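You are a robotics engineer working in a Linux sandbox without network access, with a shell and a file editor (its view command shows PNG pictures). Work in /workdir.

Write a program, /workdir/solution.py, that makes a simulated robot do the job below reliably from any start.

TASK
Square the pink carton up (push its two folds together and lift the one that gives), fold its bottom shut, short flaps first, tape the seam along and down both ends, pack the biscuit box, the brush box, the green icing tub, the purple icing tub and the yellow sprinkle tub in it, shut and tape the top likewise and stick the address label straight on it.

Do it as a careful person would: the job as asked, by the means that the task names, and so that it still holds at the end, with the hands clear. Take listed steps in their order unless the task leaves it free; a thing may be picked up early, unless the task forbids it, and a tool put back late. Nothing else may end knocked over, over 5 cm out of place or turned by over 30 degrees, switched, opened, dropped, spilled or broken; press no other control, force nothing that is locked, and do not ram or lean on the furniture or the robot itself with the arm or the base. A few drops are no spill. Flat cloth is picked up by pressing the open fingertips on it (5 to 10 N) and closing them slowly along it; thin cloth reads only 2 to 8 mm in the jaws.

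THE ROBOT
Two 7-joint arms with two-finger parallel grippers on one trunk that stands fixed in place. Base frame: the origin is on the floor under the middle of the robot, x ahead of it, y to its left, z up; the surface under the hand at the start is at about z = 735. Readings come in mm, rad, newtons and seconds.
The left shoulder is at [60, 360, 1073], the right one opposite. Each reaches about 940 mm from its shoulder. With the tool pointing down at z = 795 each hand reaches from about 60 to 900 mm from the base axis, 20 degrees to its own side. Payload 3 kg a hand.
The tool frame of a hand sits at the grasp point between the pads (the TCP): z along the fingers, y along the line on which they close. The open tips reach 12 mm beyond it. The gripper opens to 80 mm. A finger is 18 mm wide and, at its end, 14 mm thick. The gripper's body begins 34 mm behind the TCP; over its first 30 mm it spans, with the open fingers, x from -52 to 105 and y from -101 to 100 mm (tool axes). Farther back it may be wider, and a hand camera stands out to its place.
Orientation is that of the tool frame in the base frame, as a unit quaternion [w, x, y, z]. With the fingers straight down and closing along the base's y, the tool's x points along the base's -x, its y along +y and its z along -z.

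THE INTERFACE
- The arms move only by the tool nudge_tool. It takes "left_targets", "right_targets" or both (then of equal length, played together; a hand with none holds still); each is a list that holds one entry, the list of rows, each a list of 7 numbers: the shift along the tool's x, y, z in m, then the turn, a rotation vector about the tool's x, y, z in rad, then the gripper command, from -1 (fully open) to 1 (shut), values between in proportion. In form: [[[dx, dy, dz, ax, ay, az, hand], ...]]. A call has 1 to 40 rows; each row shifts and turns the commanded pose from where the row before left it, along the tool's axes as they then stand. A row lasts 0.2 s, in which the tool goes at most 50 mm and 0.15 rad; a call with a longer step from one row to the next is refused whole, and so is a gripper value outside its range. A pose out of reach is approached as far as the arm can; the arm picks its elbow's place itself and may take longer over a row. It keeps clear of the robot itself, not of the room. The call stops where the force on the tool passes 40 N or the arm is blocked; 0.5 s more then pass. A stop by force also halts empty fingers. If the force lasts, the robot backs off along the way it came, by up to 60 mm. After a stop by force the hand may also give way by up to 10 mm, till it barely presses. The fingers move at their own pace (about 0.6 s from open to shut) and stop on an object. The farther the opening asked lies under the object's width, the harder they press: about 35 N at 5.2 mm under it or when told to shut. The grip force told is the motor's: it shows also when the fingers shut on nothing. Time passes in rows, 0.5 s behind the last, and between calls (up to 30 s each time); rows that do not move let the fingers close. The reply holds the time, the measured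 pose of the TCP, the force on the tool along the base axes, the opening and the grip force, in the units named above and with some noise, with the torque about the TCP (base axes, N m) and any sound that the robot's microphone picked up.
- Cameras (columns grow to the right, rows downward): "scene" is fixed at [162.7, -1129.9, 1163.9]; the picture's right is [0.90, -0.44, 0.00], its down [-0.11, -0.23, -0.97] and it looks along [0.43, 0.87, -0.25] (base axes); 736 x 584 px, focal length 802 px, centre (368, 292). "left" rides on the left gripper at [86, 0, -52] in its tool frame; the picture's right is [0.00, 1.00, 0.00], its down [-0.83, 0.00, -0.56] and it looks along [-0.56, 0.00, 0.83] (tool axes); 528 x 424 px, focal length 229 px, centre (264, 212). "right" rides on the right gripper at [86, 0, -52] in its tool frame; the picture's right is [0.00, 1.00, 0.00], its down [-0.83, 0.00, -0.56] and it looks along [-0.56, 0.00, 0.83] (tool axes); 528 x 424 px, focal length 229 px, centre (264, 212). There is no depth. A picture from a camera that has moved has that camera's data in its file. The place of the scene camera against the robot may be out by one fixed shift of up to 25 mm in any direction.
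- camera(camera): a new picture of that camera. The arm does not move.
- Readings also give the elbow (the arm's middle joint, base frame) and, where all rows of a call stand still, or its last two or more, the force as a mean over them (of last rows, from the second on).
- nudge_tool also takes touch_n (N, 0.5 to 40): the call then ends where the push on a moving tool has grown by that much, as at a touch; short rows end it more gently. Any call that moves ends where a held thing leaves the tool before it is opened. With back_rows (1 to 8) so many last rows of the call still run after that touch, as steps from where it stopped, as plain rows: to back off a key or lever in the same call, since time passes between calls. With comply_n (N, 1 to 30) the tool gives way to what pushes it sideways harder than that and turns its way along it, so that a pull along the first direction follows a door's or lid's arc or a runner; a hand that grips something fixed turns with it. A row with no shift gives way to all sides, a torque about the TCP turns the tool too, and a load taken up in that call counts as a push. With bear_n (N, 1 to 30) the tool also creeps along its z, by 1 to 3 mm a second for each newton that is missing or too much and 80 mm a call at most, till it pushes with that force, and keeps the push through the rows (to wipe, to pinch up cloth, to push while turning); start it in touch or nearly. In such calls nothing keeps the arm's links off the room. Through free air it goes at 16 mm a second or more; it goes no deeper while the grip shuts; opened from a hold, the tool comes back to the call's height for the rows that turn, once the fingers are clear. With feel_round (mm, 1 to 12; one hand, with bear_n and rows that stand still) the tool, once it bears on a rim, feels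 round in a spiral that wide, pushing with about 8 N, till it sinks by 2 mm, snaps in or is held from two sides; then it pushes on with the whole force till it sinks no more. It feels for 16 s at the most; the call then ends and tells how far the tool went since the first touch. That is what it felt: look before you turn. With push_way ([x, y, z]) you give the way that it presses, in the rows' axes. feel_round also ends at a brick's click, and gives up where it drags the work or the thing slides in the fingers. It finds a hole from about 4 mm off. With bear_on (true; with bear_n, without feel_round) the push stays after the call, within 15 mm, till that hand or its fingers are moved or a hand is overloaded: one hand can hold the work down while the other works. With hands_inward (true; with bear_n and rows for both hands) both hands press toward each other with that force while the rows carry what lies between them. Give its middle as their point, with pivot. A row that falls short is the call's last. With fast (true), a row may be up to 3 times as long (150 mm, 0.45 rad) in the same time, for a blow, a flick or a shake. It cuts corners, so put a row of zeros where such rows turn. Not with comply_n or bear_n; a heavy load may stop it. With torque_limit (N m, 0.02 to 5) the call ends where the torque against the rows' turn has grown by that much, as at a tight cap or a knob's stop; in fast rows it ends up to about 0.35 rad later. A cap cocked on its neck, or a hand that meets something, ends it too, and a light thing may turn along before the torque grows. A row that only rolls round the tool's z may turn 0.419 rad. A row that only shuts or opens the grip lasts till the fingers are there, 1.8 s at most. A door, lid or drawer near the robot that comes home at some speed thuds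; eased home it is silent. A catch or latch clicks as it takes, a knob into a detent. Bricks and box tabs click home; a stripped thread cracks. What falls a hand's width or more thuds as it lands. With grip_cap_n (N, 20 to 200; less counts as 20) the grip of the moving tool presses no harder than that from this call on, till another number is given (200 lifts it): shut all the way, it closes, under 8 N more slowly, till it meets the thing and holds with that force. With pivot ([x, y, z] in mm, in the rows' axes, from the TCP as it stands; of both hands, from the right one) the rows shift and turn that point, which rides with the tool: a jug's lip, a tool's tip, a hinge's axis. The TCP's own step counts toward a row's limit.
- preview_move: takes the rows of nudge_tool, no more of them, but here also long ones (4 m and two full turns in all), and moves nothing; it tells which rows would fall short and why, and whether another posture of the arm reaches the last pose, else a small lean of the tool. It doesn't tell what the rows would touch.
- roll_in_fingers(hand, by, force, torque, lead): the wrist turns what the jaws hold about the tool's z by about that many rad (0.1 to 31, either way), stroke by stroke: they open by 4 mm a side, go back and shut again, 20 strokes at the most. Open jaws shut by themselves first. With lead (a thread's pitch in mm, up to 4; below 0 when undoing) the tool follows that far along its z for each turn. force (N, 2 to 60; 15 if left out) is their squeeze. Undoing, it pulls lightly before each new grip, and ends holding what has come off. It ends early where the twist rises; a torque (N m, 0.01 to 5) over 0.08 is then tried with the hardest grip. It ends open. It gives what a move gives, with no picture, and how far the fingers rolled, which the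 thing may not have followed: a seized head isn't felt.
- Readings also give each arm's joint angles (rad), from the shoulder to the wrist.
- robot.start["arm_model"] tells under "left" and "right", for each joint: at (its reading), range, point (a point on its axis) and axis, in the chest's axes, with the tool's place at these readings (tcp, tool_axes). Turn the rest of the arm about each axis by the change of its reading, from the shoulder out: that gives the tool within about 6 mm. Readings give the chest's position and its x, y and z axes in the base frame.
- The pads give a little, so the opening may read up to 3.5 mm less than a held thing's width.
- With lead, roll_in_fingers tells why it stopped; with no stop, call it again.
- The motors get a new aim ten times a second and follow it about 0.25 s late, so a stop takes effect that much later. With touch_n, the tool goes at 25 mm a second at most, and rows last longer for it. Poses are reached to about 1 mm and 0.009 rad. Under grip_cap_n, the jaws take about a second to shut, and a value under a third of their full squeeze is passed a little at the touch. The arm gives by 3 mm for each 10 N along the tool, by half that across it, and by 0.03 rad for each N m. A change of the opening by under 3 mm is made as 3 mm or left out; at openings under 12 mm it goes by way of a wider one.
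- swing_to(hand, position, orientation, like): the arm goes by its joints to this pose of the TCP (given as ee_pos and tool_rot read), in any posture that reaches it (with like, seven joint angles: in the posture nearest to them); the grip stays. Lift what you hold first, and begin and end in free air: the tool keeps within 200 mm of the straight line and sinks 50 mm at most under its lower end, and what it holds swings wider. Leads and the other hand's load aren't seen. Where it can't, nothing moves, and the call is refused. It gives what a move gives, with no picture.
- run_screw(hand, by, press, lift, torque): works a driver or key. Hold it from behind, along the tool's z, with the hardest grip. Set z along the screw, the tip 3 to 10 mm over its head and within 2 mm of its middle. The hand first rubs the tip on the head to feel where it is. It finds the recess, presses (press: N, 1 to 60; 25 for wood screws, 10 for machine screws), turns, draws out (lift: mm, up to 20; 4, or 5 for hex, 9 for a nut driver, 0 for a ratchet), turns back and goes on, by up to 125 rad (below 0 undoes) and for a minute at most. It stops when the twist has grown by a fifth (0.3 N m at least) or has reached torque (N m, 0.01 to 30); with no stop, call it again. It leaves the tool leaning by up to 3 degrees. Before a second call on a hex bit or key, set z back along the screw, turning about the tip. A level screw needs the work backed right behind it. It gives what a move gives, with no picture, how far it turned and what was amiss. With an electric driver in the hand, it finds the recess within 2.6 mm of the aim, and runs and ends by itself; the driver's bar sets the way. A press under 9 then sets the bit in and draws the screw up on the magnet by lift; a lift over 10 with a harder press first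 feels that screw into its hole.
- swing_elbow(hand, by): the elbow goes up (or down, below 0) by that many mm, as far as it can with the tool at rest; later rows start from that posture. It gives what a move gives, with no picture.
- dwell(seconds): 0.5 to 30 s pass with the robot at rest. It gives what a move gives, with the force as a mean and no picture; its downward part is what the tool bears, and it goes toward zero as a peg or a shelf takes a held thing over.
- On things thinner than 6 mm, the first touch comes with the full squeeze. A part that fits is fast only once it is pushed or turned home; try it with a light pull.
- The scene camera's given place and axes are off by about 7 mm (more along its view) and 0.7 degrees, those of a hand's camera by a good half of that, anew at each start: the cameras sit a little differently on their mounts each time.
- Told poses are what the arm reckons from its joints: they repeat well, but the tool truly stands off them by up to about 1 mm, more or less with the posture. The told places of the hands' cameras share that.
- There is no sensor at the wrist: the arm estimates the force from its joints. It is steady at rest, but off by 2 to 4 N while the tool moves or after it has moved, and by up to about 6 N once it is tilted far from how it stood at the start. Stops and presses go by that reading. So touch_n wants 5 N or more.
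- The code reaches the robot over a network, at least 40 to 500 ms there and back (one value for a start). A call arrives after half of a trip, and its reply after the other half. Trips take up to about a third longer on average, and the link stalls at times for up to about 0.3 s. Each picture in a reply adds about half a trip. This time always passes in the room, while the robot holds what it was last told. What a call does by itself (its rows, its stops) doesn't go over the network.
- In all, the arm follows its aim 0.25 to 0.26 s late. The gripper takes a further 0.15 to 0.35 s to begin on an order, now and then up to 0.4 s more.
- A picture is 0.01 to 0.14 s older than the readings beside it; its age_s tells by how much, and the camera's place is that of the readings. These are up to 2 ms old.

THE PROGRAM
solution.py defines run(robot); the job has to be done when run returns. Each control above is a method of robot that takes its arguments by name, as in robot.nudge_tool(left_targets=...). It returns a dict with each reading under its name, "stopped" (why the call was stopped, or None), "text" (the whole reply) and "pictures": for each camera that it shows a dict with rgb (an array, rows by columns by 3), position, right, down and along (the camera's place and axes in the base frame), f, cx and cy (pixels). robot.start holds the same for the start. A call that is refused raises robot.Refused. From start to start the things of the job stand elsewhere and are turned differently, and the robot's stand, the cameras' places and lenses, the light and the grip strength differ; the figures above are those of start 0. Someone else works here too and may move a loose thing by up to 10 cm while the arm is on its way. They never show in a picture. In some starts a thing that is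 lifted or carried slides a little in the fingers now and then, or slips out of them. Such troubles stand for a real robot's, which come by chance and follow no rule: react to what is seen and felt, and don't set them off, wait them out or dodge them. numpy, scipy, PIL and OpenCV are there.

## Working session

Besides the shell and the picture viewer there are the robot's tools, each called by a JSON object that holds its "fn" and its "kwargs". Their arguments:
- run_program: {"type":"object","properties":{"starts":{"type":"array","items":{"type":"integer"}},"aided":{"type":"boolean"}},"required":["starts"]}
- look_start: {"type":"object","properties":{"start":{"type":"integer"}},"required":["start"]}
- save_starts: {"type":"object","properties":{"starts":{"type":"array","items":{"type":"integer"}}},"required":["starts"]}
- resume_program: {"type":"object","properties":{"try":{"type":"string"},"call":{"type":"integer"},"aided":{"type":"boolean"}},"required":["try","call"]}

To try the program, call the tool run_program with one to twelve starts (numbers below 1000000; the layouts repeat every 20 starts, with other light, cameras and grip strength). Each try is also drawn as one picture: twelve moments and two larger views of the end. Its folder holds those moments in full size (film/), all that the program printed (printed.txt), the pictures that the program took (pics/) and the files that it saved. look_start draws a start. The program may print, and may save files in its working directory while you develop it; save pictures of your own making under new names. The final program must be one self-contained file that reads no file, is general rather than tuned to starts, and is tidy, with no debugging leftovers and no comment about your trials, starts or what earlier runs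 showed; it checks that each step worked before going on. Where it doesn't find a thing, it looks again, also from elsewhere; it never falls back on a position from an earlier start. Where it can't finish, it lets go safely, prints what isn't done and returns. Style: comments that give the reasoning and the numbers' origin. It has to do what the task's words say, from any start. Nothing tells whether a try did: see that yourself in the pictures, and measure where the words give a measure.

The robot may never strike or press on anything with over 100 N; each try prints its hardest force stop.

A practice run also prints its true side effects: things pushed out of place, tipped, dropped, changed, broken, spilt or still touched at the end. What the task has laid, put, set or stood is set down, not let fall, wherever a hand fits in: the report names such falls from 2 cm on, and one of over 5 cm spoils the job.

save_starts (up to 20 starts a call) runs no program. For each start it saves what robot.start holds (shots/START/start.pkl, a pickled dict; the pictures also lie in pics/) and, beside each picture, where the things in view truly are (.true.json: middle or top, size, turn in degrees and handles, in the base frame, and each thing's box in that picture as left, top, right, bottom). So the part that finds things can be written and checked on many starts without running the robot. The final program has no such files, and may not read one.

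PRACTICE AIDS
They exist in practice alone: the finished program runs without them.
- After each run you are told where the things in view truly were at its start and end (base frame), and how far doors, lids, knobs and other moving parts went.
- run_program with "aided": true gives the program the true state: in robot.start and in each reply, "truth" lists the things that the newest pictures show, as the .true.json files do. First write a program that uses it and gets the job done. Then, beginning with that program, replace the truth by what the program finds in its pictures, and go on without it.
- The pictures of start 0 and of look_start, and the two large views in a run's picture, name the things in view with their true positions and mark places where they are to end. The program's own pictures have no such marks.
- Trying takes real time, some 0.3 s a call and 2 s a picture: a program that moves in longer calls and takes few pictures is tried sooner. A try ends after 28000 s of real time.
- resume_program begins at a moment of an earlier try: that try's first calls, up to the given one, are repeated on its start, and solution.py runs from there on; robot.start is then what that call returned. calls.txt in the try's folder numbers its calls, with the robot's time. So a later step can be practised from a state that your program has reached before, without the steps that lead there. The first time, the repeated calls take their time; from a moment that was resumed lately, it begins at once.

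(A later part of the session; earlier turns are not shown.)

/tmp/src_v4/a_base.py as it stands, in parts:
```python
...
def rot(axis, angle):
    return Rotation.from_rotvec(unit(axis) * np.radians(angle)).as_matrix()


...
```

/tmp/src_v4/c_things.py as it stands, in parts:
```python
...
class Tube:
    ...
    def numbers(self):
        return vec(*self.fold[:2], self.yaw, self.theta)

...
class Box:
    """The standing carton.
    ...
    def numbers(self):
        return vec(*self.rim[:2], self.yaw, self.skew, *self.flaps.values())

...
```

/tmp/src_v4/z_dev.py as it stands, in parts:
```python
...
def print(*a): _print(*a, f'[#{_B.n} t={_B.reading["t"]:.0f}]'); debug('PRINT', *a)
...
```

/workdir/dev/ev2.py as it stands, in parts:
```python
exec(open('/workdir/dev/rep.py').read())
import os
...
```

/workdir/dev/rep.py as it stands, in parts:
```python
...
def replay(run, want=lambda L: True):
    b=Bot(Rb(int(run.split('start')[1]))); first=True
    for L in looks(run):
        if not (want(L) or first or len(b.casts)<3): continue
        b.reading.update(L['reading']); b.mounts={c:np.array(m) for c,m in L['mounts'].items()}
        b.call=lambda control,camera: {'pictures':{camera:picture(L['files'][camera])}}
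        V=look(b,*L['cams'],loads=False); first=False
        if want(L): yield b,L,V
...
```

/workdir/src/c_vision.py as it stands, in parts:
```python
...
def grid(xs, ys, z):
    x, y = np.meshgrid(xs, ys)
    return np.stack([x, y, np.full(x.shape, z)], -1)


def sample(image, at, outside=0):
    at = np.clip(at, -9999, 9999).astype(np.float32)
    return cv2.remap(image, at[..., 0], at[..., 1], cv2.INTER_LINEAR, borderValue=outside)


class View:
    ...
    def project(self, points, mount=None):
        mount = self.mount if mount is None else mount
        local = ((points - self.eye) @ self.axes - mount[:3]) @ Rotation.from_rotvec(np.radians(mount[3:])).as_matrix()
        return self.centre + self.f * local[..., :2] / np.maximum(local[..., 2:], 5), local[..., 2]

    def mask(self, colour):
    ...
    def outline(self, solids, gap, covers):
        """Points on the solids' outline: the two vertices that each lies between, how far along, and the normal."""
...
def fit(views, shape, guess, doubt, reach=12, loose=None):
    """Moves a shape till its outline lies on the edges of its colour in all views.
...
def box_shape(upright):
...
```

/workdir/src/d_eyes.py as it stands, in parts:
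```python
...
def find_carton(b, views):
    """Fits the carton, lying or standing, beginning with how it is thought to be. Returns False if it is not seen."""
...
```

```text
truly, at the start (base frame, mm): pink carton middle [644.0, 42.0, 737.0], turned -99.0 degrees; biscuit box middle [807.0, 80.0, 752.0], turned -101.0 degrees; pink carton inside top [599.0, 49.0, 813.0], turned -99.0 degrees; brush box middle [803.0, -70.0, 745.0], turned -102.0 degrees; green icing tub middle [792.0, -231.0, 753.0], turned -81.0 degrees; purple icing tub middle [619.0, 228.0, 753.0], turned 41.0 degrees; yellow sprinkle tub middle [535.0, 241.0, 753.0], turned 32.0 degrees; address label middle [748.0, 240.0, 810.0], turned -72.0 degrees; red tape gun middle [677.0, -358.0, 764.0], turned 8.0 degrees; pink carton right wall middle [617.0, -136.0, 739.0], turned to 2.0 degrees (shut 90.0, open 0.0); pink carton right top flap middle [701.0, -149.0, 739.0], turned to -0.0 degrees (shut 90.0, open 0.0); pink carton back wall middle [621.0, -106.0, 746.0], turned to 178.0 degrees (shut 90.0, open 0.0); pink carton back top flap middle [709.0, -119.0, 746.0], turned to 0.0 degrees (shut 90.0, open 0.0); pink carton right bottom flap middle [533.0, -123.0, 739.0], turned to -0.0 degrees (shut 90.0, open 0.0); pink carton back bottom flap middle [533.0, -93.0, 746.0], turned to 0.0 degrees (shut 90.0, open 0.0); label feeder middle [773.0, 248.0, 772.0], turned -72.0 degrees
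truly, at the end (base frame, mm): pink carton middle [492.0, -47.0, 861.0], turned -88.0 degrees; biscuit box middle [807.0, 80.0, 752.0], turned -101.0 degrees; brush box middle [803.0, -70.0, 745.0], turned -102.0 degrees; green icing tub middle [792.0, -231.0, 753.0], turned -81.0 degrees; purple icing tub middle [619.0, 228.0, 753.0], turned 41.0 degrees; yellow sprinkle tub middle [535.0, 241.0, 753.0], turned 32.0 degrees; address label middle [748.0, 240.0, 810.0], turned -72.0 degrees; pink carton right bottom flap middle [572.0, -115.0, 907.0], turned to 91.4 degrees (shut 90.0, open 0.0); pink carton front bottom flap middle [521.0, -46.0, 937.0], turned to 49.2 degrees (shut 90.0, open 0.0); pink carton right wall middle [573.0, -153.0, 861.0], turned to 88.1 degrees (shut 90.0, open 0.0); pink carton back bottom flap middle [617.0, -47.0, 937.0], turned to 49.1 degrees (shut 90.0, open 0.0); pink carton left bottom flap middle [565.0, 22.0, 908.0], turned to 90.1 degrees (shut 90.0, open 0.0); pink carton left wall middle [565.0, 61.0, 861.0], turned to 88.1 degrees (shut 90.0, open 0.0); pink carton right top flap middle [572.0, -153.0, 777.0], turned to 0.4 degrees (shut 90.0, open 0.0); pink carton back wall middle [646.0, -46.0, 861.0], turned to 91.9 degrees (shut 90.0, open 0.0); pink carton left top flap middle [565.0, 61.0, 777.0], turned to 0.0 degrees (shut 90.0, open 0.0)
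truly, parts that move: pink carton right wall turns from 90 (shut) to 0 (open) degrees: 2 at the start, 2 to 135 on the way, 88.1 at the end; pink carton right top flap turns from 90 (shut) to 0 (open) degrees: -0 at the start, -0 to 0.4 on the way, 0.4 at the end; pink carton back wall turns from 90 (shut) to 0 (open) degrees: 178 at the start, 45 to 178 on the way, 91.9 at the end; pink carton back top flap turns from 90 (shut) to 0 (open) degrees: 0 at the start, -0.1 to 0.5 on the way, 0.3 at the end; pink carton right bottom flap turns from 90 (shut) to 0 (open) degrees: -0 at the start, -0 to 151.9 on the way, 91.4 at the end; pink carton back bottom flap turns from 90 (shut) to 0 (open) degrees: 0 at the start, -99.6 to 90.3 on the way, 49.1 at the end; pink carton front top flap turns from 90 (shut) to 0 (open) degrees: 0 at the start, 0 to 0.9 on the way, 0.9 at the end; pink carton left bottom flap turns from 90 (shut) to 0 (open) degrees: 0 at the start, 0 to 149.9 on the way, 90.1 at the end
While taping the bottom: the tape gun has slipped out of the hand. [#153 t=274]
While taping the bottom: the tape gun is not seen. [#186 t=332]
While taping the bottom: the tape gun is not seen. [#218 t=386]
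While taping the bottom: the tape gun is not seen. [#250 t=441]
While taping the bottom: the tape gun is not seen. [#282 t=496]
While taping the bottom: the tape gun is not seen. [#314 t=551]
While taping the bottom: the tape gun is not seen. [#346 t=604]
While taping the bottom: the tape gun is not seen. [#378 t=656]
Not done: taping the bottom, turning the carton over, opening its top out, packing the green icing tub, packing the purple icing tub, packing the yellow sprinkle tub, packing the biscuit box, packing the brush box, folding the top shut, taping the top, sticking the label on. [#379 t=659]

start 458: the program ran to its end; ended at 948 s after 545 calls; force stops 0; side effects: none; picture: runs/102_start458/film.png
truly, at the start (base frame, mm): pink carton middle [507.0, -27.0, 737.0], turned -92.0 degrees; biscuit box middle [736.0, 146.0, 752.0], turned 76.0 degrees; pink carton inside top [462.0, -25.0, 813.0], turned -92.0 degrees; brush box middle [713.0, -104.0, 745.0], turned -96.0 degrees; green icing tub middle [726.0, -248.0, 753.0], turned -1.0 degrees; purple icing tub middle [403.0, 214.0, 753.0], turned -36.0 degrees; yellow sprinkle tub middle [437.0, 345.0, 753.0], turned -63.0 degrees; address label middle [551.0, 240.0, 810.0], turned -113.0 degrees; label feeder middle [575.0, 230.0, 772.0], turned -113.0 degrees; pink carton back top flap middle [590.0, -180.0, 746.0], turned to 0.0 degrees (shut 90.0, open 0.0); carton leaflet middle [881.0, -239.0, 868.0], turned -87.0 degrees; pink carton right top flap middle [585.0, -210.0, 739.0], turned to -0.0 degrees (shut 90.0, open 0.0); pink carton front top flap middle [596.0, -30.0, 737.0], turned to 0.0 degrees (shut 90.0, open 0.0); pink carton back wall middle [501.0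, -176.0, 746.0], turned to 178.0 degrees (shut 90.0, open 0.0); pink carton left top flap middle [593.0, 0.0, 743.0], turned to 0.0 degrees (shut 90.0, open 0.0); pink carton right wall middle [500.0, -207.0, 739.0], turned to 2.0 degrees (shut 90.0, open 0.0)
truly, at the end (base frame, mm): pink carton middle [520.0, -67.0, 787.0], turned -91.0 degrees; address label middle [484.0, -61.0, 840.0], turned 179.0 degrees; pink carton right top flap middle [441.0, -136.0, 831.0], turned to 94.3 degrees (shut 90.0, open 0.0); pink carton right wall middle [441.0, -175.0, 787.0], turned to 88.6 degrees (shut 90.0, open 0.0); pink carton front top flap middle [482.0, -67.0, 838.0], turned to 90.4 degrees (shut 90.0, open 0.0); label feeder middle [575.0, 230.0, 772.0], turned -113.0 degrees; pink carton back top flap middle [405.0, -69.0, 838.0], turned to 90.1 degrees (shut 90.0, open 0.0); red tape gun middle [562.0, -372.0, 764.0], turned 6.0 degrees; pink carton left top flap middle [445.0, 1.0, 833.0], turned to 92.2 degrees (shut 90.0, open 0.0); pink carton back wall middle [367.0, -68.0, 787.0], turned to 91.4 degrees (shut 90.0, open 0.0); pink carton left wall middle [445.0, 39.0, 787.0], turned to 88.6 degrees (shut 90.0, open 0.0)
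truly, parts that move: pink carton back top flap turns from 90 (shut) to 0 (open) degrees: 0 at the start, -128.4 to 90.5 on the way, 90.1 at the end; pink carton right top flap turns from 90 (shut) to 0 (open) degrees: -0 at the start, -125.4 to 156.7 on the way, 94.3 at the end; pink carton front top flap turns from 90 (shut) to 0 (open) degrees: 0 at the start, -121.6 to 90.4 on the way, 90.4 at the end; pink carton back wall turns from 90 (shut) to 0 (open) degrees: 178 at the start, 45 to 178 on the way, 91.4 at the end; pink carton left top flap turns from 90 (shut) to 0 (open) degrees: 0 at the start, -124.7 to 153.4 on the way, 92.2 at the end; pink carton right wall turns from 90 (shut) to 0 (open) degrees: 2 at the start, 2 to 135 on the way, 88.6 at the end; pink carton right bottom flap turns from 90 (shut) to 0 (open) degrees: -0 at the start, -0 to 155.9 on the way, 89.7 at the end; pink carton back bottom flap turns from 90 (shut) to 0 (open) degrees: 0 at the start, -101 to 90.5 on the way, 90 at the end
label at [ 4.1 38.7 -0. ] [#545 t=948]
The carton is packed, taped and labelled. [#545 t=948]

start 459: the program ran to its end; ended at 855 s after 520 calls; force stops 0; side effects: none; picture: runs/102_start459/film.png
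truly, at the start (base frame, mm): pink carton middle [490.0, 55.0, 737.0], turned -81.0 degrees; biscuit box middle [749.0, 94.0, 752.0], turned 101.0 degrees; pink carton inside top [446.0, 48.0, 813.0], turned -81.0 degrees; brush box middle [660.0, 215.0, 745.0], turned 176.0 degrees; green icing tub middle [748.0, -41.0, 753.0], turned 87.0 degrees; purple icing tub middle [398.0, 285.0, 753.0], turned -175.0 degrees; yellow sprinkle tub middle [519.0, 216.0, 753.0], turned -54.0 degrees; address label middle [601.0, 340.0, 810.0], turned -76.0 degrees; label feeder middle [626.0, 346.0, 772.0], turned -76.0 degrees; pink carton back top flap middle [602.0, -79.0, 746.0], turned to 0.0 degrees (shut 90.0, open 0.0); red tape gun middle [561.0, -263.0, 764.0], turned 16.0 degrees; pink carton back wall middle [514.0, -93.0, 746.0], turned to 178.0 degrees (shut 90.0, open 0.0); pink carton right wall middle [519.0, -123.0, 739.0], turned to 2.0 degrees (shut 90.0, open 0.0); pink carton back bottom flap middle [426.0, -107.0, 746.0], turned to 0.0 degrees (shut 90.0, open 0.0); pink carton right bottom flap middle [435.0, -136.0, 739.0], turned to -0.0 degrees (shut 90.0, open 0.0); pink carton front top flap middle [578.0, 69.0, 737.0], turned to 0.0 degrees (shut 90.0, open 0.0)
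truly, at the end (base frame, mm): pink carton middle [518.0, -59.0, 787.0], turned -92.0 degrees; biscuit box middle [442.0, -60.0, 795.0], turned -2.0 degrees; pink carton inside top [442.0, -57.0, 743.0], turned -92.0 degrees; brush box middle [440.0, -60.0, 822.0], turned -2.0 degrees; green icing tub middle [479.0, -79.0, 759.0], turned -72.0 degrees; purple icing tub middle [407.0, -81.0, 759.0], turned -31.0 degrees; address label middle [601.0, 340.0, 810.0], turned -76.0 degrees; pink carton right top flap middle [438.0, -202.0, 846.0], turned to -71.5 degrees (shut 90.0, open 0.0); pink carton left top flap middle [444.0, 84.0, 846.0], turned to -71.1 degrees (shut 90.0, open 0.0); pink carton right wall middle [438.0, -166.0, 787.0], turned to 88.2 degrees (shut 90.0, open 0.0); pink carton front top flap middle [554.0, -60.0, 852.0], turned to -68.9 degrees (shut 90.0, open 0.0); red tape gun middle [562.0, -264.0, 764.0], turned 16.0 degrees; label feeder middle [626.0, 346.0, 772.0], turned -76.0 degrees; pink carton back top flap middle [328.0, -58.0, 850.0], turned to -71.7 degrees (shut 90.0, open 0.0); pink carton left wall middle [444.0, 48.0, 787.0], turned to 88.2 degrees (shut 90.0, open 0.0); pink carton right bottom flap middle [438.0, -128.0, 741.0], turned to 89.8 degrees (shut 90.0, open 0.0)
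truly, parts that move: pink carton back top flap turns from 90 (shut) to 0 (open) degrees: 0 at the start, -125 to 1.9 on the way, -71.7 at the end; pink carton back wall turns from 90 (shut) to 0 (open) degrees: 178 at the start, 45 to 178 on the way, 91.8 at the end; pink carton right wall turns from 90 (shut) to 0 (open) degrees: 2 at the start, 2 to 135 on the way, 88.2 at the end; pink carton back bottom flap turns from 90 (shut) to 0 (open) degrees: 0 at the start, -99.1 to 90.3 on the way, 90.1 at the end; pink carton right bottom flap turns from 90 (shut) to 0 (open) degrees: -0 at the start, -0 to 151.1 on the way, 89.8 at the end; pink carton front top flap turns from 90 (shut) to 0 (open) degrees: 0 at the start, -120.6 to 1.5 on the way, -68.9 at the end; pink carton left top flap turns from 90 (shut) to 0 (open) degrees: 0 at the start, -124.2 to 0 on the way, -71.1 at the end; pink carton left wall turns from 90 (shut) to 0 (open) degrees: 2 at the start, 2 to 135 on the way, 88.2 at the end
While packing the green icing tub: the green icing tub has been moved. [#254 t=483]
While packing the biscuit box: the biscuit box has slipped out of the hand. [#364 t=635]
While folding the top shut: the carton is not seen. [#431 t=726]
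While folding the top shut: the carton is not seen. [#443 t=743]
While folding the top shut: the carton is not seen. [#455 t=760]
While folding the top shut: the carton is not seen. [#467 t=777]
While folding the top shut: the carton is not seen. [#479 t=794]
While folding the top shut: the carton is not seen. [#491 t=811]
While folding the top shut: the carton is not seen. [#503 t=828]
While folding the top shut: the carton is not seen. [#515 t=846]
Not done: folding the top shut, taping the top, sticking the label on. [#517 t=849]

start 460: the program ran to its end; ended at 1031 s after 575 calls; force stops 0; side effects: none; picture: runs/102_start460/film.png
truly, at the start (base frame, mm): pink carton middle [586.0, -56.0, 737.0], turned -108.0 degrees; biscuit box middle [786.0, 44.0, 752.0], turned -62.0 degrees; pink carton inside top [544.0, -42.0, 813.0], turned -108.0 degrees; brush box middle [792.0, -124.0, 745.0], turned -71.0 degrees; green icing tub middle [753.0, -253.0, 753.0], turned -94.0 degrees; purple icing tub middle [564.0, 355.0, 753.0], turned -59.0 degrees; yellow sprinkle tub middle [658.0, 207.0, 753.0], turned 126.0 degrees; address label middle [811.0, 202.0, 810.0], turned -84.0 degrees; pink carton back wall middle [540.0, -199.0, 746.0], turned to 178.0 degrees (shut 90.0, open 0.0); pink carton right wall middle [531.0, -227.0, 739.0], turned to 2.0 degrees (shut 90.0, open 0.0); pink carton back bottom flap middle [456.0, -171.0, 746.0], turned to 0.0 degrees (shut 90.0, open 0.0); pink carton back top flap middle [625.0, -226.0, 746.0], turned to 0.0 degrees (shut 90.0, open 0.0); pink carton right bottom flap middle [450.0, -201.0, 739.0], turned to -0.0 degrees (shut 90.0, open 0.0); pink carton right top flap middle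 [612.0, -253.0, 739.0], turned to -0.0 degrees (shut 90.0, open 0.0); red tape gun middle [636.0, -384.0, 764.0], turned 3.0 degrees; pink carton front bottom flap middle [502.0, -29.0, 737.0], turned to 0.0 degrees (shut 90.0, open 0.0)
truly, at the end (base frame, mm): pink carton middle [589.0, -52.0, 787.0], turned -91.0 degrees; address label middle [549.0, -44.0, 840.0], turned 179.0 degrees; pink carton right top flap middle [510.0, -121.0, 832.0], turned to 92.6 degrees (shut 90.0, open 0.0); pink carton right wall middle [510.0, -159.0, 787.0], turned to 88.5 degrees (shut 90.0, open 0.0); pink carton back top flap middle [474.0, -53.0, 838.0], turned to 90.1 degrees (shut 90.0, open 0.0); pink carton front top flap middle [551.0, -51.0, 838.0], turned to 90.3 degrees (shut 90.0, open 0.0); pink carton left top flap middle [515.0, 16.0, 832.0], turned to 92.6 degrees (shut 90.0, open 0.0); red tape gun middle [636.0, -388.0, 764.0], turned 3.0 degrees; pink carton left wall middle [515.0, 55.0, 787.0], turned to 88.5 degrees (shut 90.0, open 0.0); pink carton back wall middle [436.0, -52.0, 787.0], turned to 91.5 degrees (shut 90.0, open 0.0)
truly, parts that move: pink carton back wall turns from 90 (shut) to 0 (open) degrees: 178 at the start, 45 to 178 on the way, 91.5 at the end; pink carton right wall turns from 90 (shut) to 0 (open) degrees: 2 at the start, 2 to 135 on the way, 88.5 at the end; pink carton back bottom flap turns from 90 (shut) to 0 (open) degrees: 0 at the start, -99.6 to 90.4 on the way, 90 at the end; pink carton back top flap turns from 90 (shut) to 0 (open) degrees: 0 at the start, -125 to 90.5 on the way, 90.1 at the end; pink carton right bottom flap turns from 90 (shut) to 0 (open) degrees: -0 at the start, -0 to 151.1 on the way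, 89.7 at the end; pink carton right top flap turns from 90 (shut) to 0 (open) degrees: -0 at the start, -124 to 154 on the way, 92.6 at the end; pink carton front bottom flap turns from 90 (shut) to 0 (open) degrees: 0 at the start, -100.2 to 90.4 on the way, 90 at the end; pink carton left bottom flap turns from 90 (shut) to 0 (open) degrees: 0 at the start, 0 to 152.8 on the way, 89.7 at the end
While packing the green icing tub: the green icing tub has slipped out of the hand. [#250 t=484]
label at [ 6.4 34.5 -0.1] [#574 t=1030]
The carton is packed, taped and labelled. [#574 t=1030]

start 461: the program ran to its end; ended at 1040 s after 567 calls; force stops 0; side effects: none; picture: runs/102_start461/film.png
truly, at the start (base frame, mm): pink carton middle [438.0, 55.0, 737.0], turned -83.0 degrees; biscuit box middle [682.0, 77.0, 752.0], turned 6.0 degrees; pink carton inside top [394.0, 49.0, 813.0], turned -83.0 degrees; brush box middle [627.0, 212.0, 745.0], turned 7.0 degrees; green icing tub middle [692.0, -3.0, 753.0], turned 65.0 degrees; purple icing tub middle [405.0, 297.0, 753.0], turned -7.0 degrees; yellow sprinkle tub middle [390.0, 446.0, 753.0], turned 109.0 degrees; address label middle [575.0, 345.0, 810.0], turned -108.0 degrees; pink carton back wall middle [457.0, -94.0, 746.0], turned to 178.0 degrees (shut 90.0, open 0.0); pink carton back top flap middle [545.0, -82.0, 746.0], turned to 0.0 degrees (shut 90.0, open 0.0); pink carton right wall middle [461.0, -124.0, 739.0], turned to 2.0 degrees (shut 90.0, open 0.0); pink carton back bottom flap middle [369.0, -105.0, 746.0], turned to 0.0 degrees (shut 90.0, open 0.0); pink carton front top flap middle [526.0, 66.0, 737.0], turned to 0.0 degrees (shut 90.0, open 0.0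); pink carton left wall middle [434.0, 85.0, 743.0], turned to 2.0 degrees (shut 90.0, open 0.0); pink carton right bottom flap middle [377.0, -135.0, 739.0], turned to -0.0 degrees (shut 90.0, open 0.0); pink carton left top flap middle [518.0, 96.0, 743.0], turned to 0.0 degrees (shut 90.0, open 0.0)
truly, at the end (base frame, mm): pink carton middle [528.0, -25.0, 787.0], turned -92.0 degrees; address label middle [488.0, -18.0, 840.0], turned 178.0 degrees; pink carton right top flap middle [448.0, -94.0, 832.0], turned to 92.8 degrees (shut 90.0, open 0.0); red tape gun middle [518.0, -268.0, 764.0], turned 14.0 degrees; label feeder middle [600.0, 337.0, 772.0], turned -108.0 degrees; pink carton right wall middle [448.0, -132.0, 787.0], turned to 88.0 degrees (shut 90.0, open 0.0); pink carton left top flap middle [455.0, 44.0, 830.0], turned to 95.9 degrees (shut 90.0, open 0.0); pink carton front top flap middle [490.0, -24.0, 838.0], turned to 90.4 degrees (shut 90.0, open 0.0); pink carton back top flap middle [413.0, -26.0, 838.0], turned to 90.0 degrees (shut 90.0, open 0.0); pink carton left wall middle [455.0, 82.0, 787.0], turned to 88.0 degrees (shut 90.0, open 0.0)
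truly, parts that move: pink carton back wall turns from 90 (shut) to 0 (open) degrees: 178 at the start, 45 to 178 on the way, 92 at the end; pink carton back top flap turns from 90 (shut) to 0 (open) degrees: 0 at the start, -124 to 90.5 on the way, 90 at the end; pink carton right wall turns from 90 (shut) to 0 (open) degrees: 2 at the start, 2 to 135 on the way, 88 at the end; pink carton back bottom flap turns from 90 (shut) to 0 (open) degrees: 0 at the start, -100.5 to 90.4 on the way, 90 at the end; pink carton front top flap turns from 90 (shut) to 0 (open) degrees: 0 at the start, -122.3 to 90.4 on the way, 90.4 at the end; pink carton left wall turns from 90 (shut) to 0 (open) degrees: 2 at the start, 2 to 135 on the way, 88 at the end; pink carton right bottom flap turns from 90 (shut) to 0 (open) degrees: -0 at the start, -0 to 153.4 on the way, 89.7 at the end; pink carton left top flap turns from 90 (shut) to 0 (open) degrees: 0 at the start, -125.1 to 159.2 on the way, 95.9 at the end
label at [ 3.4 34.6  0.5] [#567 t=1040]
The carton is packed, taped and labelled. [#567 t=1040]

start 462: the program ran to its end; ended at 731 s after 381 calls; force stops 0; side effects: none; picture: runs/102_start462/film.png
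truly, at the start (base frame, mm): pink carton middle [515.0, 115.0, 737.0], turned -90.0 degrees; biscuit box middle [782.0, 221.0, 752.0], turned -108.0 degrees; pink carton inside top [470.0, 115.0, 813.0], turned -90.0 degrees; brush box middle [704.0, -9.0, 745.0], turned -72.0 degrees; green icing tub middle [723.0, -145.0, 753.0], turned 170.0 degrees; purple icing tub middle [518.0, 286.0, 753.0], turned -159.0 degrees; yellow sprinkle tub middle [407.0, 414.0, 753.0], turned -58.0 degrees; address label middle [630.0, 345.0, 810.0], turned -90.0 degrees; label feeder middle [656.0, 345.0, 772.0], turned -90.0 degrees; red tape gun middle [554.0, -286.0, 764.0], turned 10.0 degrees; pink carton left wall middle [515.0, 145.0, 743.0], turned to 2.0 degrees (shut 90.0, open 0.0); pink carton left bottom flap middle [430.0, 145.0, 743.0], turned to 0.0 degrees (shut 90.0, open 0.0); pink carton left top flap middle [600.0, 145.0, 743.0], turned to 0.0 degrees (shut 90.0, open 0.0)
truly, at the end (base frame, mm): pink carton middle [437.0, -38.0, 861.0], turned -94.0 degrees; biscuit box middle [782.0, 221.0, 752.0], turned -108.0 degrees; pink carton inside top [514.0, -43.0, 906.0], turned -94.0 degrees; brush box middle [704.0, -9.0, 745.0], turned -72.0 degrees; green icing tub middle [723.0, -145.0, 753.0], turned 170.0 degrees; purple icing tub middle [518.0, 286.0, 753.0], turned -159.0 degrees; yellow sprinkle tub middle [407.0, 414.0, 753.0], turned -58.0 degrees; address label middle [630.0, 345.0, 810.0], turned -90.0 degrees; pink carton right bottom flap middle [510.0, -115.0, 907.0], turned to 92.1 degrees (shut 90.0, open 0.0); pink carton right wall middle [506.0, -153.0, 861.0], turned to 87.4 degrees (shut 90.0, open 0.0); pink carton back bottom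 flap middle [561.0, -53.0, 937.0], turned to 49.5 degrees (shut 90.0, open 0.0); pink carton front bottom flap middle [466.0, -40.0, 937.0], turned to 49.3 degrees (shut 90.0, open 0.0); pink carton left bottom flap middle [517.0, 22.0, 907.0], turned to 91.2 degrees (shut 90.0, open 0.0); pink carton left wall middle [522.0, 60.0, 861.0], turned to 87.4 degrees (shut 90.0, open 0.0); pink carton back wall middle [590.0, -55.0, 861.0], turned to 92.6 degrees (shut 90.0, open 0.0); red tape gun middle [566.0, -297.0, 764.0], turned 9.0 degrees
truly, parts that move: pink carton left wall turns from 90 (shut) to 0 (open) degrees: 2 at the start, 2 to 135 on the way, 87.4 at the end; pink carton left bottom flap turns from 90 (shut) to 0 (open) degrees: 0 at the start, 0 to 152.2 on the way, 91.2 at the end; pink carton left top flap turns from 90 (shut) to 0 (open) degrees: 0 at the start, 0 to 0 on the way, -0 at the end; pink carton front bottom flap turns from 90 (shut) to 0 (open) degrees: 0 at the start, -100.8 to 90.4 on the way, 49.3 at the end; pink carton front top flap turns from 90 (shut) to 0 (open) degrees: 0 at the start, 0 to 1.4 on the way, 0.9 at the end; pink carton back wall turns from 90 (shut) to 0 (open) degrees: 178 at the start, 45 to 178 on the way, 92.6 at the end; pink carton back bottom flap turns from 90 (shut) to 0 (open) degrees: 0 at the start, -100.4 to 90.4 on the way, 49.5 at the end; pink carton right wall turns from 90 (shut) to 0 (open) degrees: 2 at the start, 2 to 90.5 on the way, 87.4 at the end
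While taping the bottom: the tape gun has slipped out of the hand. [#106 t=210]
While taping the bottom: a flap has slipped past the fingers. [#138 t=269]
While taping the bottom: a flap has slipped past the fingers. [#177 t=342]
While taping the bottom: a flap has slipped past the fingers. [#216 t=415]
While taping the bottom: a flap has slipped past the fingers. [#254 t=488]
While taping the bottom: a flap has slipped past the fingers. [#292 t=559]
While taping the bottom: a flap has slipped past the fingers. [#331 t=635]
While taping the bottom: a flap has slipped past the fingers. [#369 t=706]
Not done: taping the bottom, turning the carton over, opening its top out, packing the green icing tub, packing the purple icing tub, packing the yellow sprinkle tub, packing the biscuit box, packing the brush box, folding the top shut, taping the top, sticking the label on. [#369 t=706]
```

```bash
cd /workdir; echo 457; grep -a -B14 -A3 "has slipped out" runs/102_start457/log.txt | cut -c1-190 | head -24; echo 459; grep -a -B14 -A12 "carton is not seen" runs/102_start459/log.txt | cut -c1-220 | head -30; echo 462; grep -a -B8 -A2 "has slipped out" runs/102_start462/log.txt | cut -c1-190 | head -14;  grep -a -B22 "slipped past" runs/102_start462/log.txt | cut -c1-190 | head -24
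```

```text
457
#138 241s jaws<take R[ 644 -383  763] F[-1  0  1] w21.8
#139 243s take_gun<seal R[ 644 -383  783] F[ 0  0 -3] w21.8
#140 245s take_gun<seal R[ 643 -383  913] F[ 0  0 -4] w21.8
   ready score 0.1
#141 247s travel<ready L[ 580  420 1200] F[-1 -2  0] w79.5
#142 249s travel<ready R[ 646 -220 1039] F[ 0  0 -3] w21.8
#143 255s travel<ready R[ 677 -232 1203] F[ 1  2 -3] w21.8
#144 257s travel<ready L[ 567   28 1102] F[0 0 1] w79.5
   #146 carton [570. -46.  92.  -2.  92.  92.  44.  46.] 0.86/330
#147 259s hold_flaps<lay L[ 563   29 1028] F[ 0 -1  0] w79.5
#148 264s hold_flaps<lay L[569  29 929] F[-1 -2 13] w78.9
#149 267s hold_flaps<lay L[569  42 927] F[ 1 -1 13] w79.5
   #151 carton [569. -49.  94.  -0.  92.  92.  90.  90.] 0.89/161
#152 270s jaws<hold_flaps L[568  42 927] F[ 1 -1 14] w55.4
   >> the tape gun has slipped out of the hand
#153 274s lift<withdraw L[568  42 986] F[ 2 -1 -1] w55.4
   >> heard: thud
PRINT While taping the bottom: the tape gun has slipped out of the hand.
#154 278s travel<ready L[ 480  301 1140] F[-1 -1  1] w55.4
#155 283s travel<ready R[ 480 -300 1140] F[-1 -1  0] w0.0
   #158 carton [570. -46.  92.  -2.  92.  92.  90.  90.] 0.84/352
459
#420 711s stow<pack L[441 -60 878] F[0 1 0] w33.0
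#421 714s stow<pack L[441 -60 830] F[-1  0 -1] w33.0
   >> stopped in row 10 (left hand): the force on the tool changed by as much as was asked; the commanded pose now lies on the row's line, as far along as the tool got
#422 716s jaws<let_go L[441 -60 830] F[-1  1 -2] w42.0
#423 717s stow<pack L[440 -60 900] F[ 0  1 -2] w42.0
#424 718s stow<pack L[439 -60 999] F[-1  0 -1] w42.0
   #425 inside brush box True
===== folding the top shut 425 718.5 cpu 38
   #425 work_place [440. -55.] 
   #425 work_place [440. -55.] 
#426 720s ready<begin L[ 439  -60 1000] F[-2  0 -1] w50.1 R[ 580 -419 1200] F[-1  0 -2] w50.1
#427 722s travel<ready L[446 206 910] F[-1 -1  0] w50.1
#428 726s travel<ready R[ 435 -326  911] F[-1  0 -2] w50.1
   #431 carton None 0.39/138 0.39/138 0.39/138
PRINT While folding the top shut: the carton is not seen.
#432 728s lift<withdraw R[ 436 -326  942] F[-2  0 -1] w50.1
#433 729s lift<withdraw L[446 205 941] F[-1  0 -1] w50.1
#434 733s travel<ready L[ 480  300 1140] F[-1  0 -2] w50.1
#435 736s travel<ready R[ 480 -300 1140] F[-2 -1 -2] w50.1
   #438 carton [441. -59.  89.   1. -72. -73. -69. -71.] 0.87/382
   #438 find tape gun [ 476. -308.   16.] 0.81/223
   #438 find label [599. 339.  14.] 0.96/65
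   #438 work_place [440. -55.] 
   #438 work_place [440. -55.] 
#439 740s travel<ready L[446 207 912] F[-1  1  0] w50.1
#440 743s travel<ready R[ 435 -324  910] F[-1 -1 -2] w50.1
   #443 carton None 0.39/135 0.39/135 0.39/136
PRINT While folding the top shut: the carton is not seen.
#444 745s lift<withdraw L[446 206 942] F[-1  0 -2] w50.1
#445 746s lift<withdraw R[ 436 -325  941] F[-1  0 -1] w50.1
462
#99 200s close_in<take_gun R[ 520 -311  884] F[ 1 -1  0] w49.9
   #100 find tape gun [ 465. -321.   10.] 0.82/126
#101 201s close_in<take_gun R[ 520 -312  820] F[ 1 -1  0] w49.9
   #102 find tape gun [ 468. -320.   10.] 0.81/131
#103 203s take_gun<seal R[ 522 -311  795] F[ 2 -1 -1] w49.9
#104 205s take_gun<seal R[ 522 -311  764] F[ 1  0 -2] w49.9
#105 207s jaws<take R[ 522 -311  764] F[ 1  0 -2] w21.8
#106 209s take_gun<seal R[ 522 -312  784] F[ 1 -1 -7] w21.8
   >> the tape gun has slipped out of the hand
PRINT While taping the bottom: the tape gun has slipped out of the hand.
#107 213s lift<withdraw R[ 522 -312 1038] F[ 1 -1 -2] w0.0
#108 215s travel<ready R[ 480 -300 1140] F[ 1 -1  0] w0.0
#116 224s close_in<take_gun R[ 504 -316  818] F[ 2  1 -1] w49.9
   #117 find tape gun [ 455. -335.   21.] 0.81/131 0.34/42 0.34/42 0.35/43 0.13/12
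#118 226s take_gun<seal R[ 507 -316  793] F[ 2 -1  0] w49.9
#119 228s take_gun<seal R[ 507 -315  763] F[ 0 -1  0] w49.9
#120 230s jaws<take R[ 507 -315  764] F[ 1 -1  0] w21.8
#121 231s take_gun<seal R[ 507 -316  783] F[ 1  0 -5] w21.8
#122 234s take_gun<seal R[ 507 -315  912] F[ 1 -1 -6] w21.8
   ready score 0.1
#123 236s travel<ready L[ 580  420 1200] F[ 0 -1  1] w79.6
#124 237s travel<ready R[ 506 -315 1024] F[ 3  0 -5] w21.8
#125 240s travel<ready R[ 576 -216 1040] F[ 0 -2 -5] w21.8
#126 246s travel<ready R[ 607 -228 1203] F[ 4 -3 -7] w21.8
#127 249s travel<ready L[ 497   31 1101] F[ 0  0 -1] w79.6
   #129 carton [499. -44.  92.  -2.  92.  92.  40.  47.] 0.86/326
#130 251s hold_flaps<lay L[ 488   31 1027] F[1 1 0] w79.6
#131 257s hold_flaps<lay L[498  31 930] F[ 0  0 12] w78.8
#132 260s hold_flaps<lay L[498  43 928] F[ 2  0 14] w79.6
#135 265s hold_flaps<lay L[ 488   32 1028] F[ 2  1 -2] w79.6
#136 266s lift<withdraw L[ 487   31 1042] F[ 0  1 -1] w79.6
   ready score 0.1
#137 268s travel<ready L[ 579  421 1200] F[ 0  0 -1] w79.6
#138 269s lay<seal R[ 605 -228 1203] F[ 3 -2 -9] w21.8
PRINT While taping the bottom: a flap has slipped past the fingers.
--
```

```bash
cd /workdir; echo 454; grep -a -B7 -A1 "PRINT While" runs/102_start454/log.txt | cut -c1-190 | head -22; for s in 457 459 462; do ls runs/102_start$s/pics | wc -l; done; grep -n "def shut_top" -B2 -A25 src/*.py | cut -c1-170
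```

```text
454
   #20 carton [416. 120. -90.   2.] 0.94/518
#21 27s open_tube<square_up L[416 139 800] F[-1 -2  0] w50.0 R[ 414 -211  810] F[-1  2  0] w79.9
   #24 carton [415. 120. -90.   2.] 0.79/318
#25 30s open_tube<square_up L[416 140 749] F[-1 -1 -1] w50.0 R[ 416 -210  759] F[ 0  0 -1] w79.9
#26 35s open_tube<square_up L[415 130 748] F[ 0 12 -2] w50.0 R[ 416 -175  837] F[  0 -12   6] w79.9
#27 38s open_tube<square_up L[415  95 748] F[ 0  3 -1] w50.0 R[ 416 -182  870] F[-1 -1  0] w79.9
   >> stopped in row 9 (left hand): the force on the tool passed its limit at 40 N (the readings are from after the stop); the commanded pose is now the measured one
PRINT While squaring the carton up: stopped in row 9 (left hand): the force on the tool passed its limit at 40 N (the readings are from after the stop); the commanded pose is now the measure
#28 39s lift<withdraw R[ 416 -182  944] F[ 0  2 -1] w79.9
--
#119 217s travel<ready R[ 418 -418 1014] F[0 2 0] w50.0
#120 219s close_in<take_gun R[ 418 -418  884] F[ 1  0 -1] w50.0
   #121 find tape gun [ 365. -420.   10.] 0.83/130
#122 220s close_in<take_gun R[ 420 -410  885] F[1 0 0] w50.0
   #123 find tape gun [ 365. -420.   10.] 0.83/128
#124 221s close_in<take_gun R[ 420 -408  872] F[ 2  2 -1] w50.0
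   >> stopped in row 2 (right hand): the arm was blocked (arm near the robot's body); the commanded pose is now the measured one
PRINT While taping the bottom: stopped in row 2 (right hand): the arm was blocked (arm near the robot's body); the commanded pose is now the measured one.
#125 224s lift<withdraw R[ 418 -409 1038] F[1 0 0] w50.0
380
378
244
src/i_pack.py-296-
src/i_pack.py-297-
src/i_pack.py:298:def shut_top(b):
src/i_pack.py-299-    if max(b.box.flaps.values()) < -30:
src/i_pack.py-300-        shove(b, work_place(b, True))
src/i_pack.py-301-    shut(b)
```

```bash
cd /workdir; cat > /tmp/g5.py <<'E'
exec(open('/workdir/dev/rep.py').read())
rows=[]
for run,ns in (('102_start459',(431,)),('102_start462',(134,))):
  for b,L,V in replay(run, lambda L: L['n'] in ns):
    for v in V:
        im=np.clip(v.rgb*150,0,255).astype(np.uint8)[...,::-1].copy(); im2=im.copy()
        im2[v.mask('pink')>0.5]=(255,0,255); im2[v.clear<0.5]//=2
        if run.endswith('462'):
            box=Box(499,-44,92,False,-2,(92,92,90,90)); above=box.top + grid(np.arange(10, 81, 10), (-45, 45), 35) @ rot(Z, box.yaw).T
            at=v.project(above)[0]; print(v.camera, sample(v.mask('pink') * v.hsv[..., 1], at).round(2).tolist(), v.cast)
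            for a in at.reshape(-1,2): cv2.circle(im2,tuple(map(int,a)),2,(0,255,0),-1)
            print('found',find_carton.__name__)
        else:
            box=Box(441,-59,89,True,1,(-72,-73,-69,-71)); print(v.camera,v.cast, fit([v],box_shape(True),box.numbers(),np.r_[30,30,10,1.5,15,15,15,15],20))
            e,at=v.outline(box_shape(True)(box.numbers(),v.eye)['pink'],3,[])
            for a in at: cv2.circle(im2,tuple(map(int,a)),1,(0,255,0),-1)
        rows.append(cv2.resize(np.vstack([im,im2]),(400,636)))
cv2.imwrite('/tmp/m.png',np.hstack(rows))
E
python3 /tmp/g5.py; cat src/f_flaps.py | sed -n 1,146p | grep -n "def begin" -A22; grep -n "def shut" -A30 src/f_flaps.py | head -60
```

```text
scene [47.4 48.4 48.2] (array([441., -59.,  89.,   1., -72., -73., -69., -71.]), np.float64(0.0), np.int64(0))
left [208.4 206.9 208.8] (array([442.2, -59.1,  88.4,   0.9, -72. , -72.5, -71.4, -74. ]), np.float64(0.8111111111111111), np.int64(73))
right [170.6 174.8 176.5] (array([442. , -58.9,  88.3,   1.1, -72.9, -73. , -68.4, -74.5]), np.float64(0.7241379310344828), np.int64(63))
scene [[0.3100000023841858, 0.30000001192092896, 0.30000001192092896, 0.30000001192092896, 0.30000001192092896, 0.30000001192092896, 0.0, 0.0], [0.30000001192092896, 0.3100000023841858, 0.30000001192092896, 0.30000001192092896, 0.3100000023841858, 0.3100000023841858, 0.10000000149011612, 0.0]] [123.8 123.1 114.1]
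found find_carton
left [[0.0, 0.0, 0.0, 0.0, 0.0, 0.0, 0.0, 0.0], [0.0, 0.0, 0.0, 0.0, 0.0, 0.0, 0.0, 0.0]] [152.4 160.  159.2]
found find_carton
41:def begin(b, ways_for, jaws):
42-    """Brings the hands to the flaps, after a last look from above them. Returns the ways for the carton as seen."""
43-    b.ready(ways_for(b.box), jaws)
44-    before = b.box
45-    if np.linalg.norm(see_carton(b).rim - before.rim) > 30:
46-        raise Trouble('the carton has been moved')
47-    ways = ways_for(b.box)
48-    b.go(part(ways, 1, 3), step=15)
49-    return ways
50-
51-
52-def splay(b, sides):
53-    """Bends two flaps out of the way. For packing they go farther, and are held there so that they stay low."""
54-    most, flaps = 118 if b.box.upright else 100, [flap for _, flap, _, _ in sides(b.box)]
55-
56-    def ways_for(box):
57-        return {hand: from_above(hand, [on_flap(crease, out, a, 60, 12, 1) for a in
58-                                        (max(1.3 * box.flaps[flap], 0) + 8, *np.linspace(-10, -most, 10))], 60, 50 * out)
59-                for hand, flap, crease, out in sides(box)}
60-
61-    if max(b.box.flaps[flap] for flap in flaps) < 65 - most:
62-        return
63-    ways = begin(b, ways_for, 80 if sides is long_sides else 0)
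125:def shut(b):
126-    def least(*flaps):
127-        return min(b.box.flaps[flap] for flap in flaps)
128-
129-    recentre(b)
130-    if least('left', 'right') < 88:
131-        splay(b, long_sides)                               # upright, they would stand in the way of the hands' bodies
132-        fold_short(b)
133-    # Each pressing adds to the creases' set. The empty carton is light, so its flaps have to lie flatter to be caught.
134-    for _ in range(3):
135-        if least('far', 'near') < (27 if b.box.upright else 35):
136-            fold_long(b)
137-            b.home()
138-            see_carton(b)
139-    if least('far', 'near') < 22:
140-        raise Trouble('the flaps do not stay folded')
141-
142-
143-def open_out(b):
144-    recentre(b)
145-    splay(b, long_sides)
146-    splay(b, short_sides)
```

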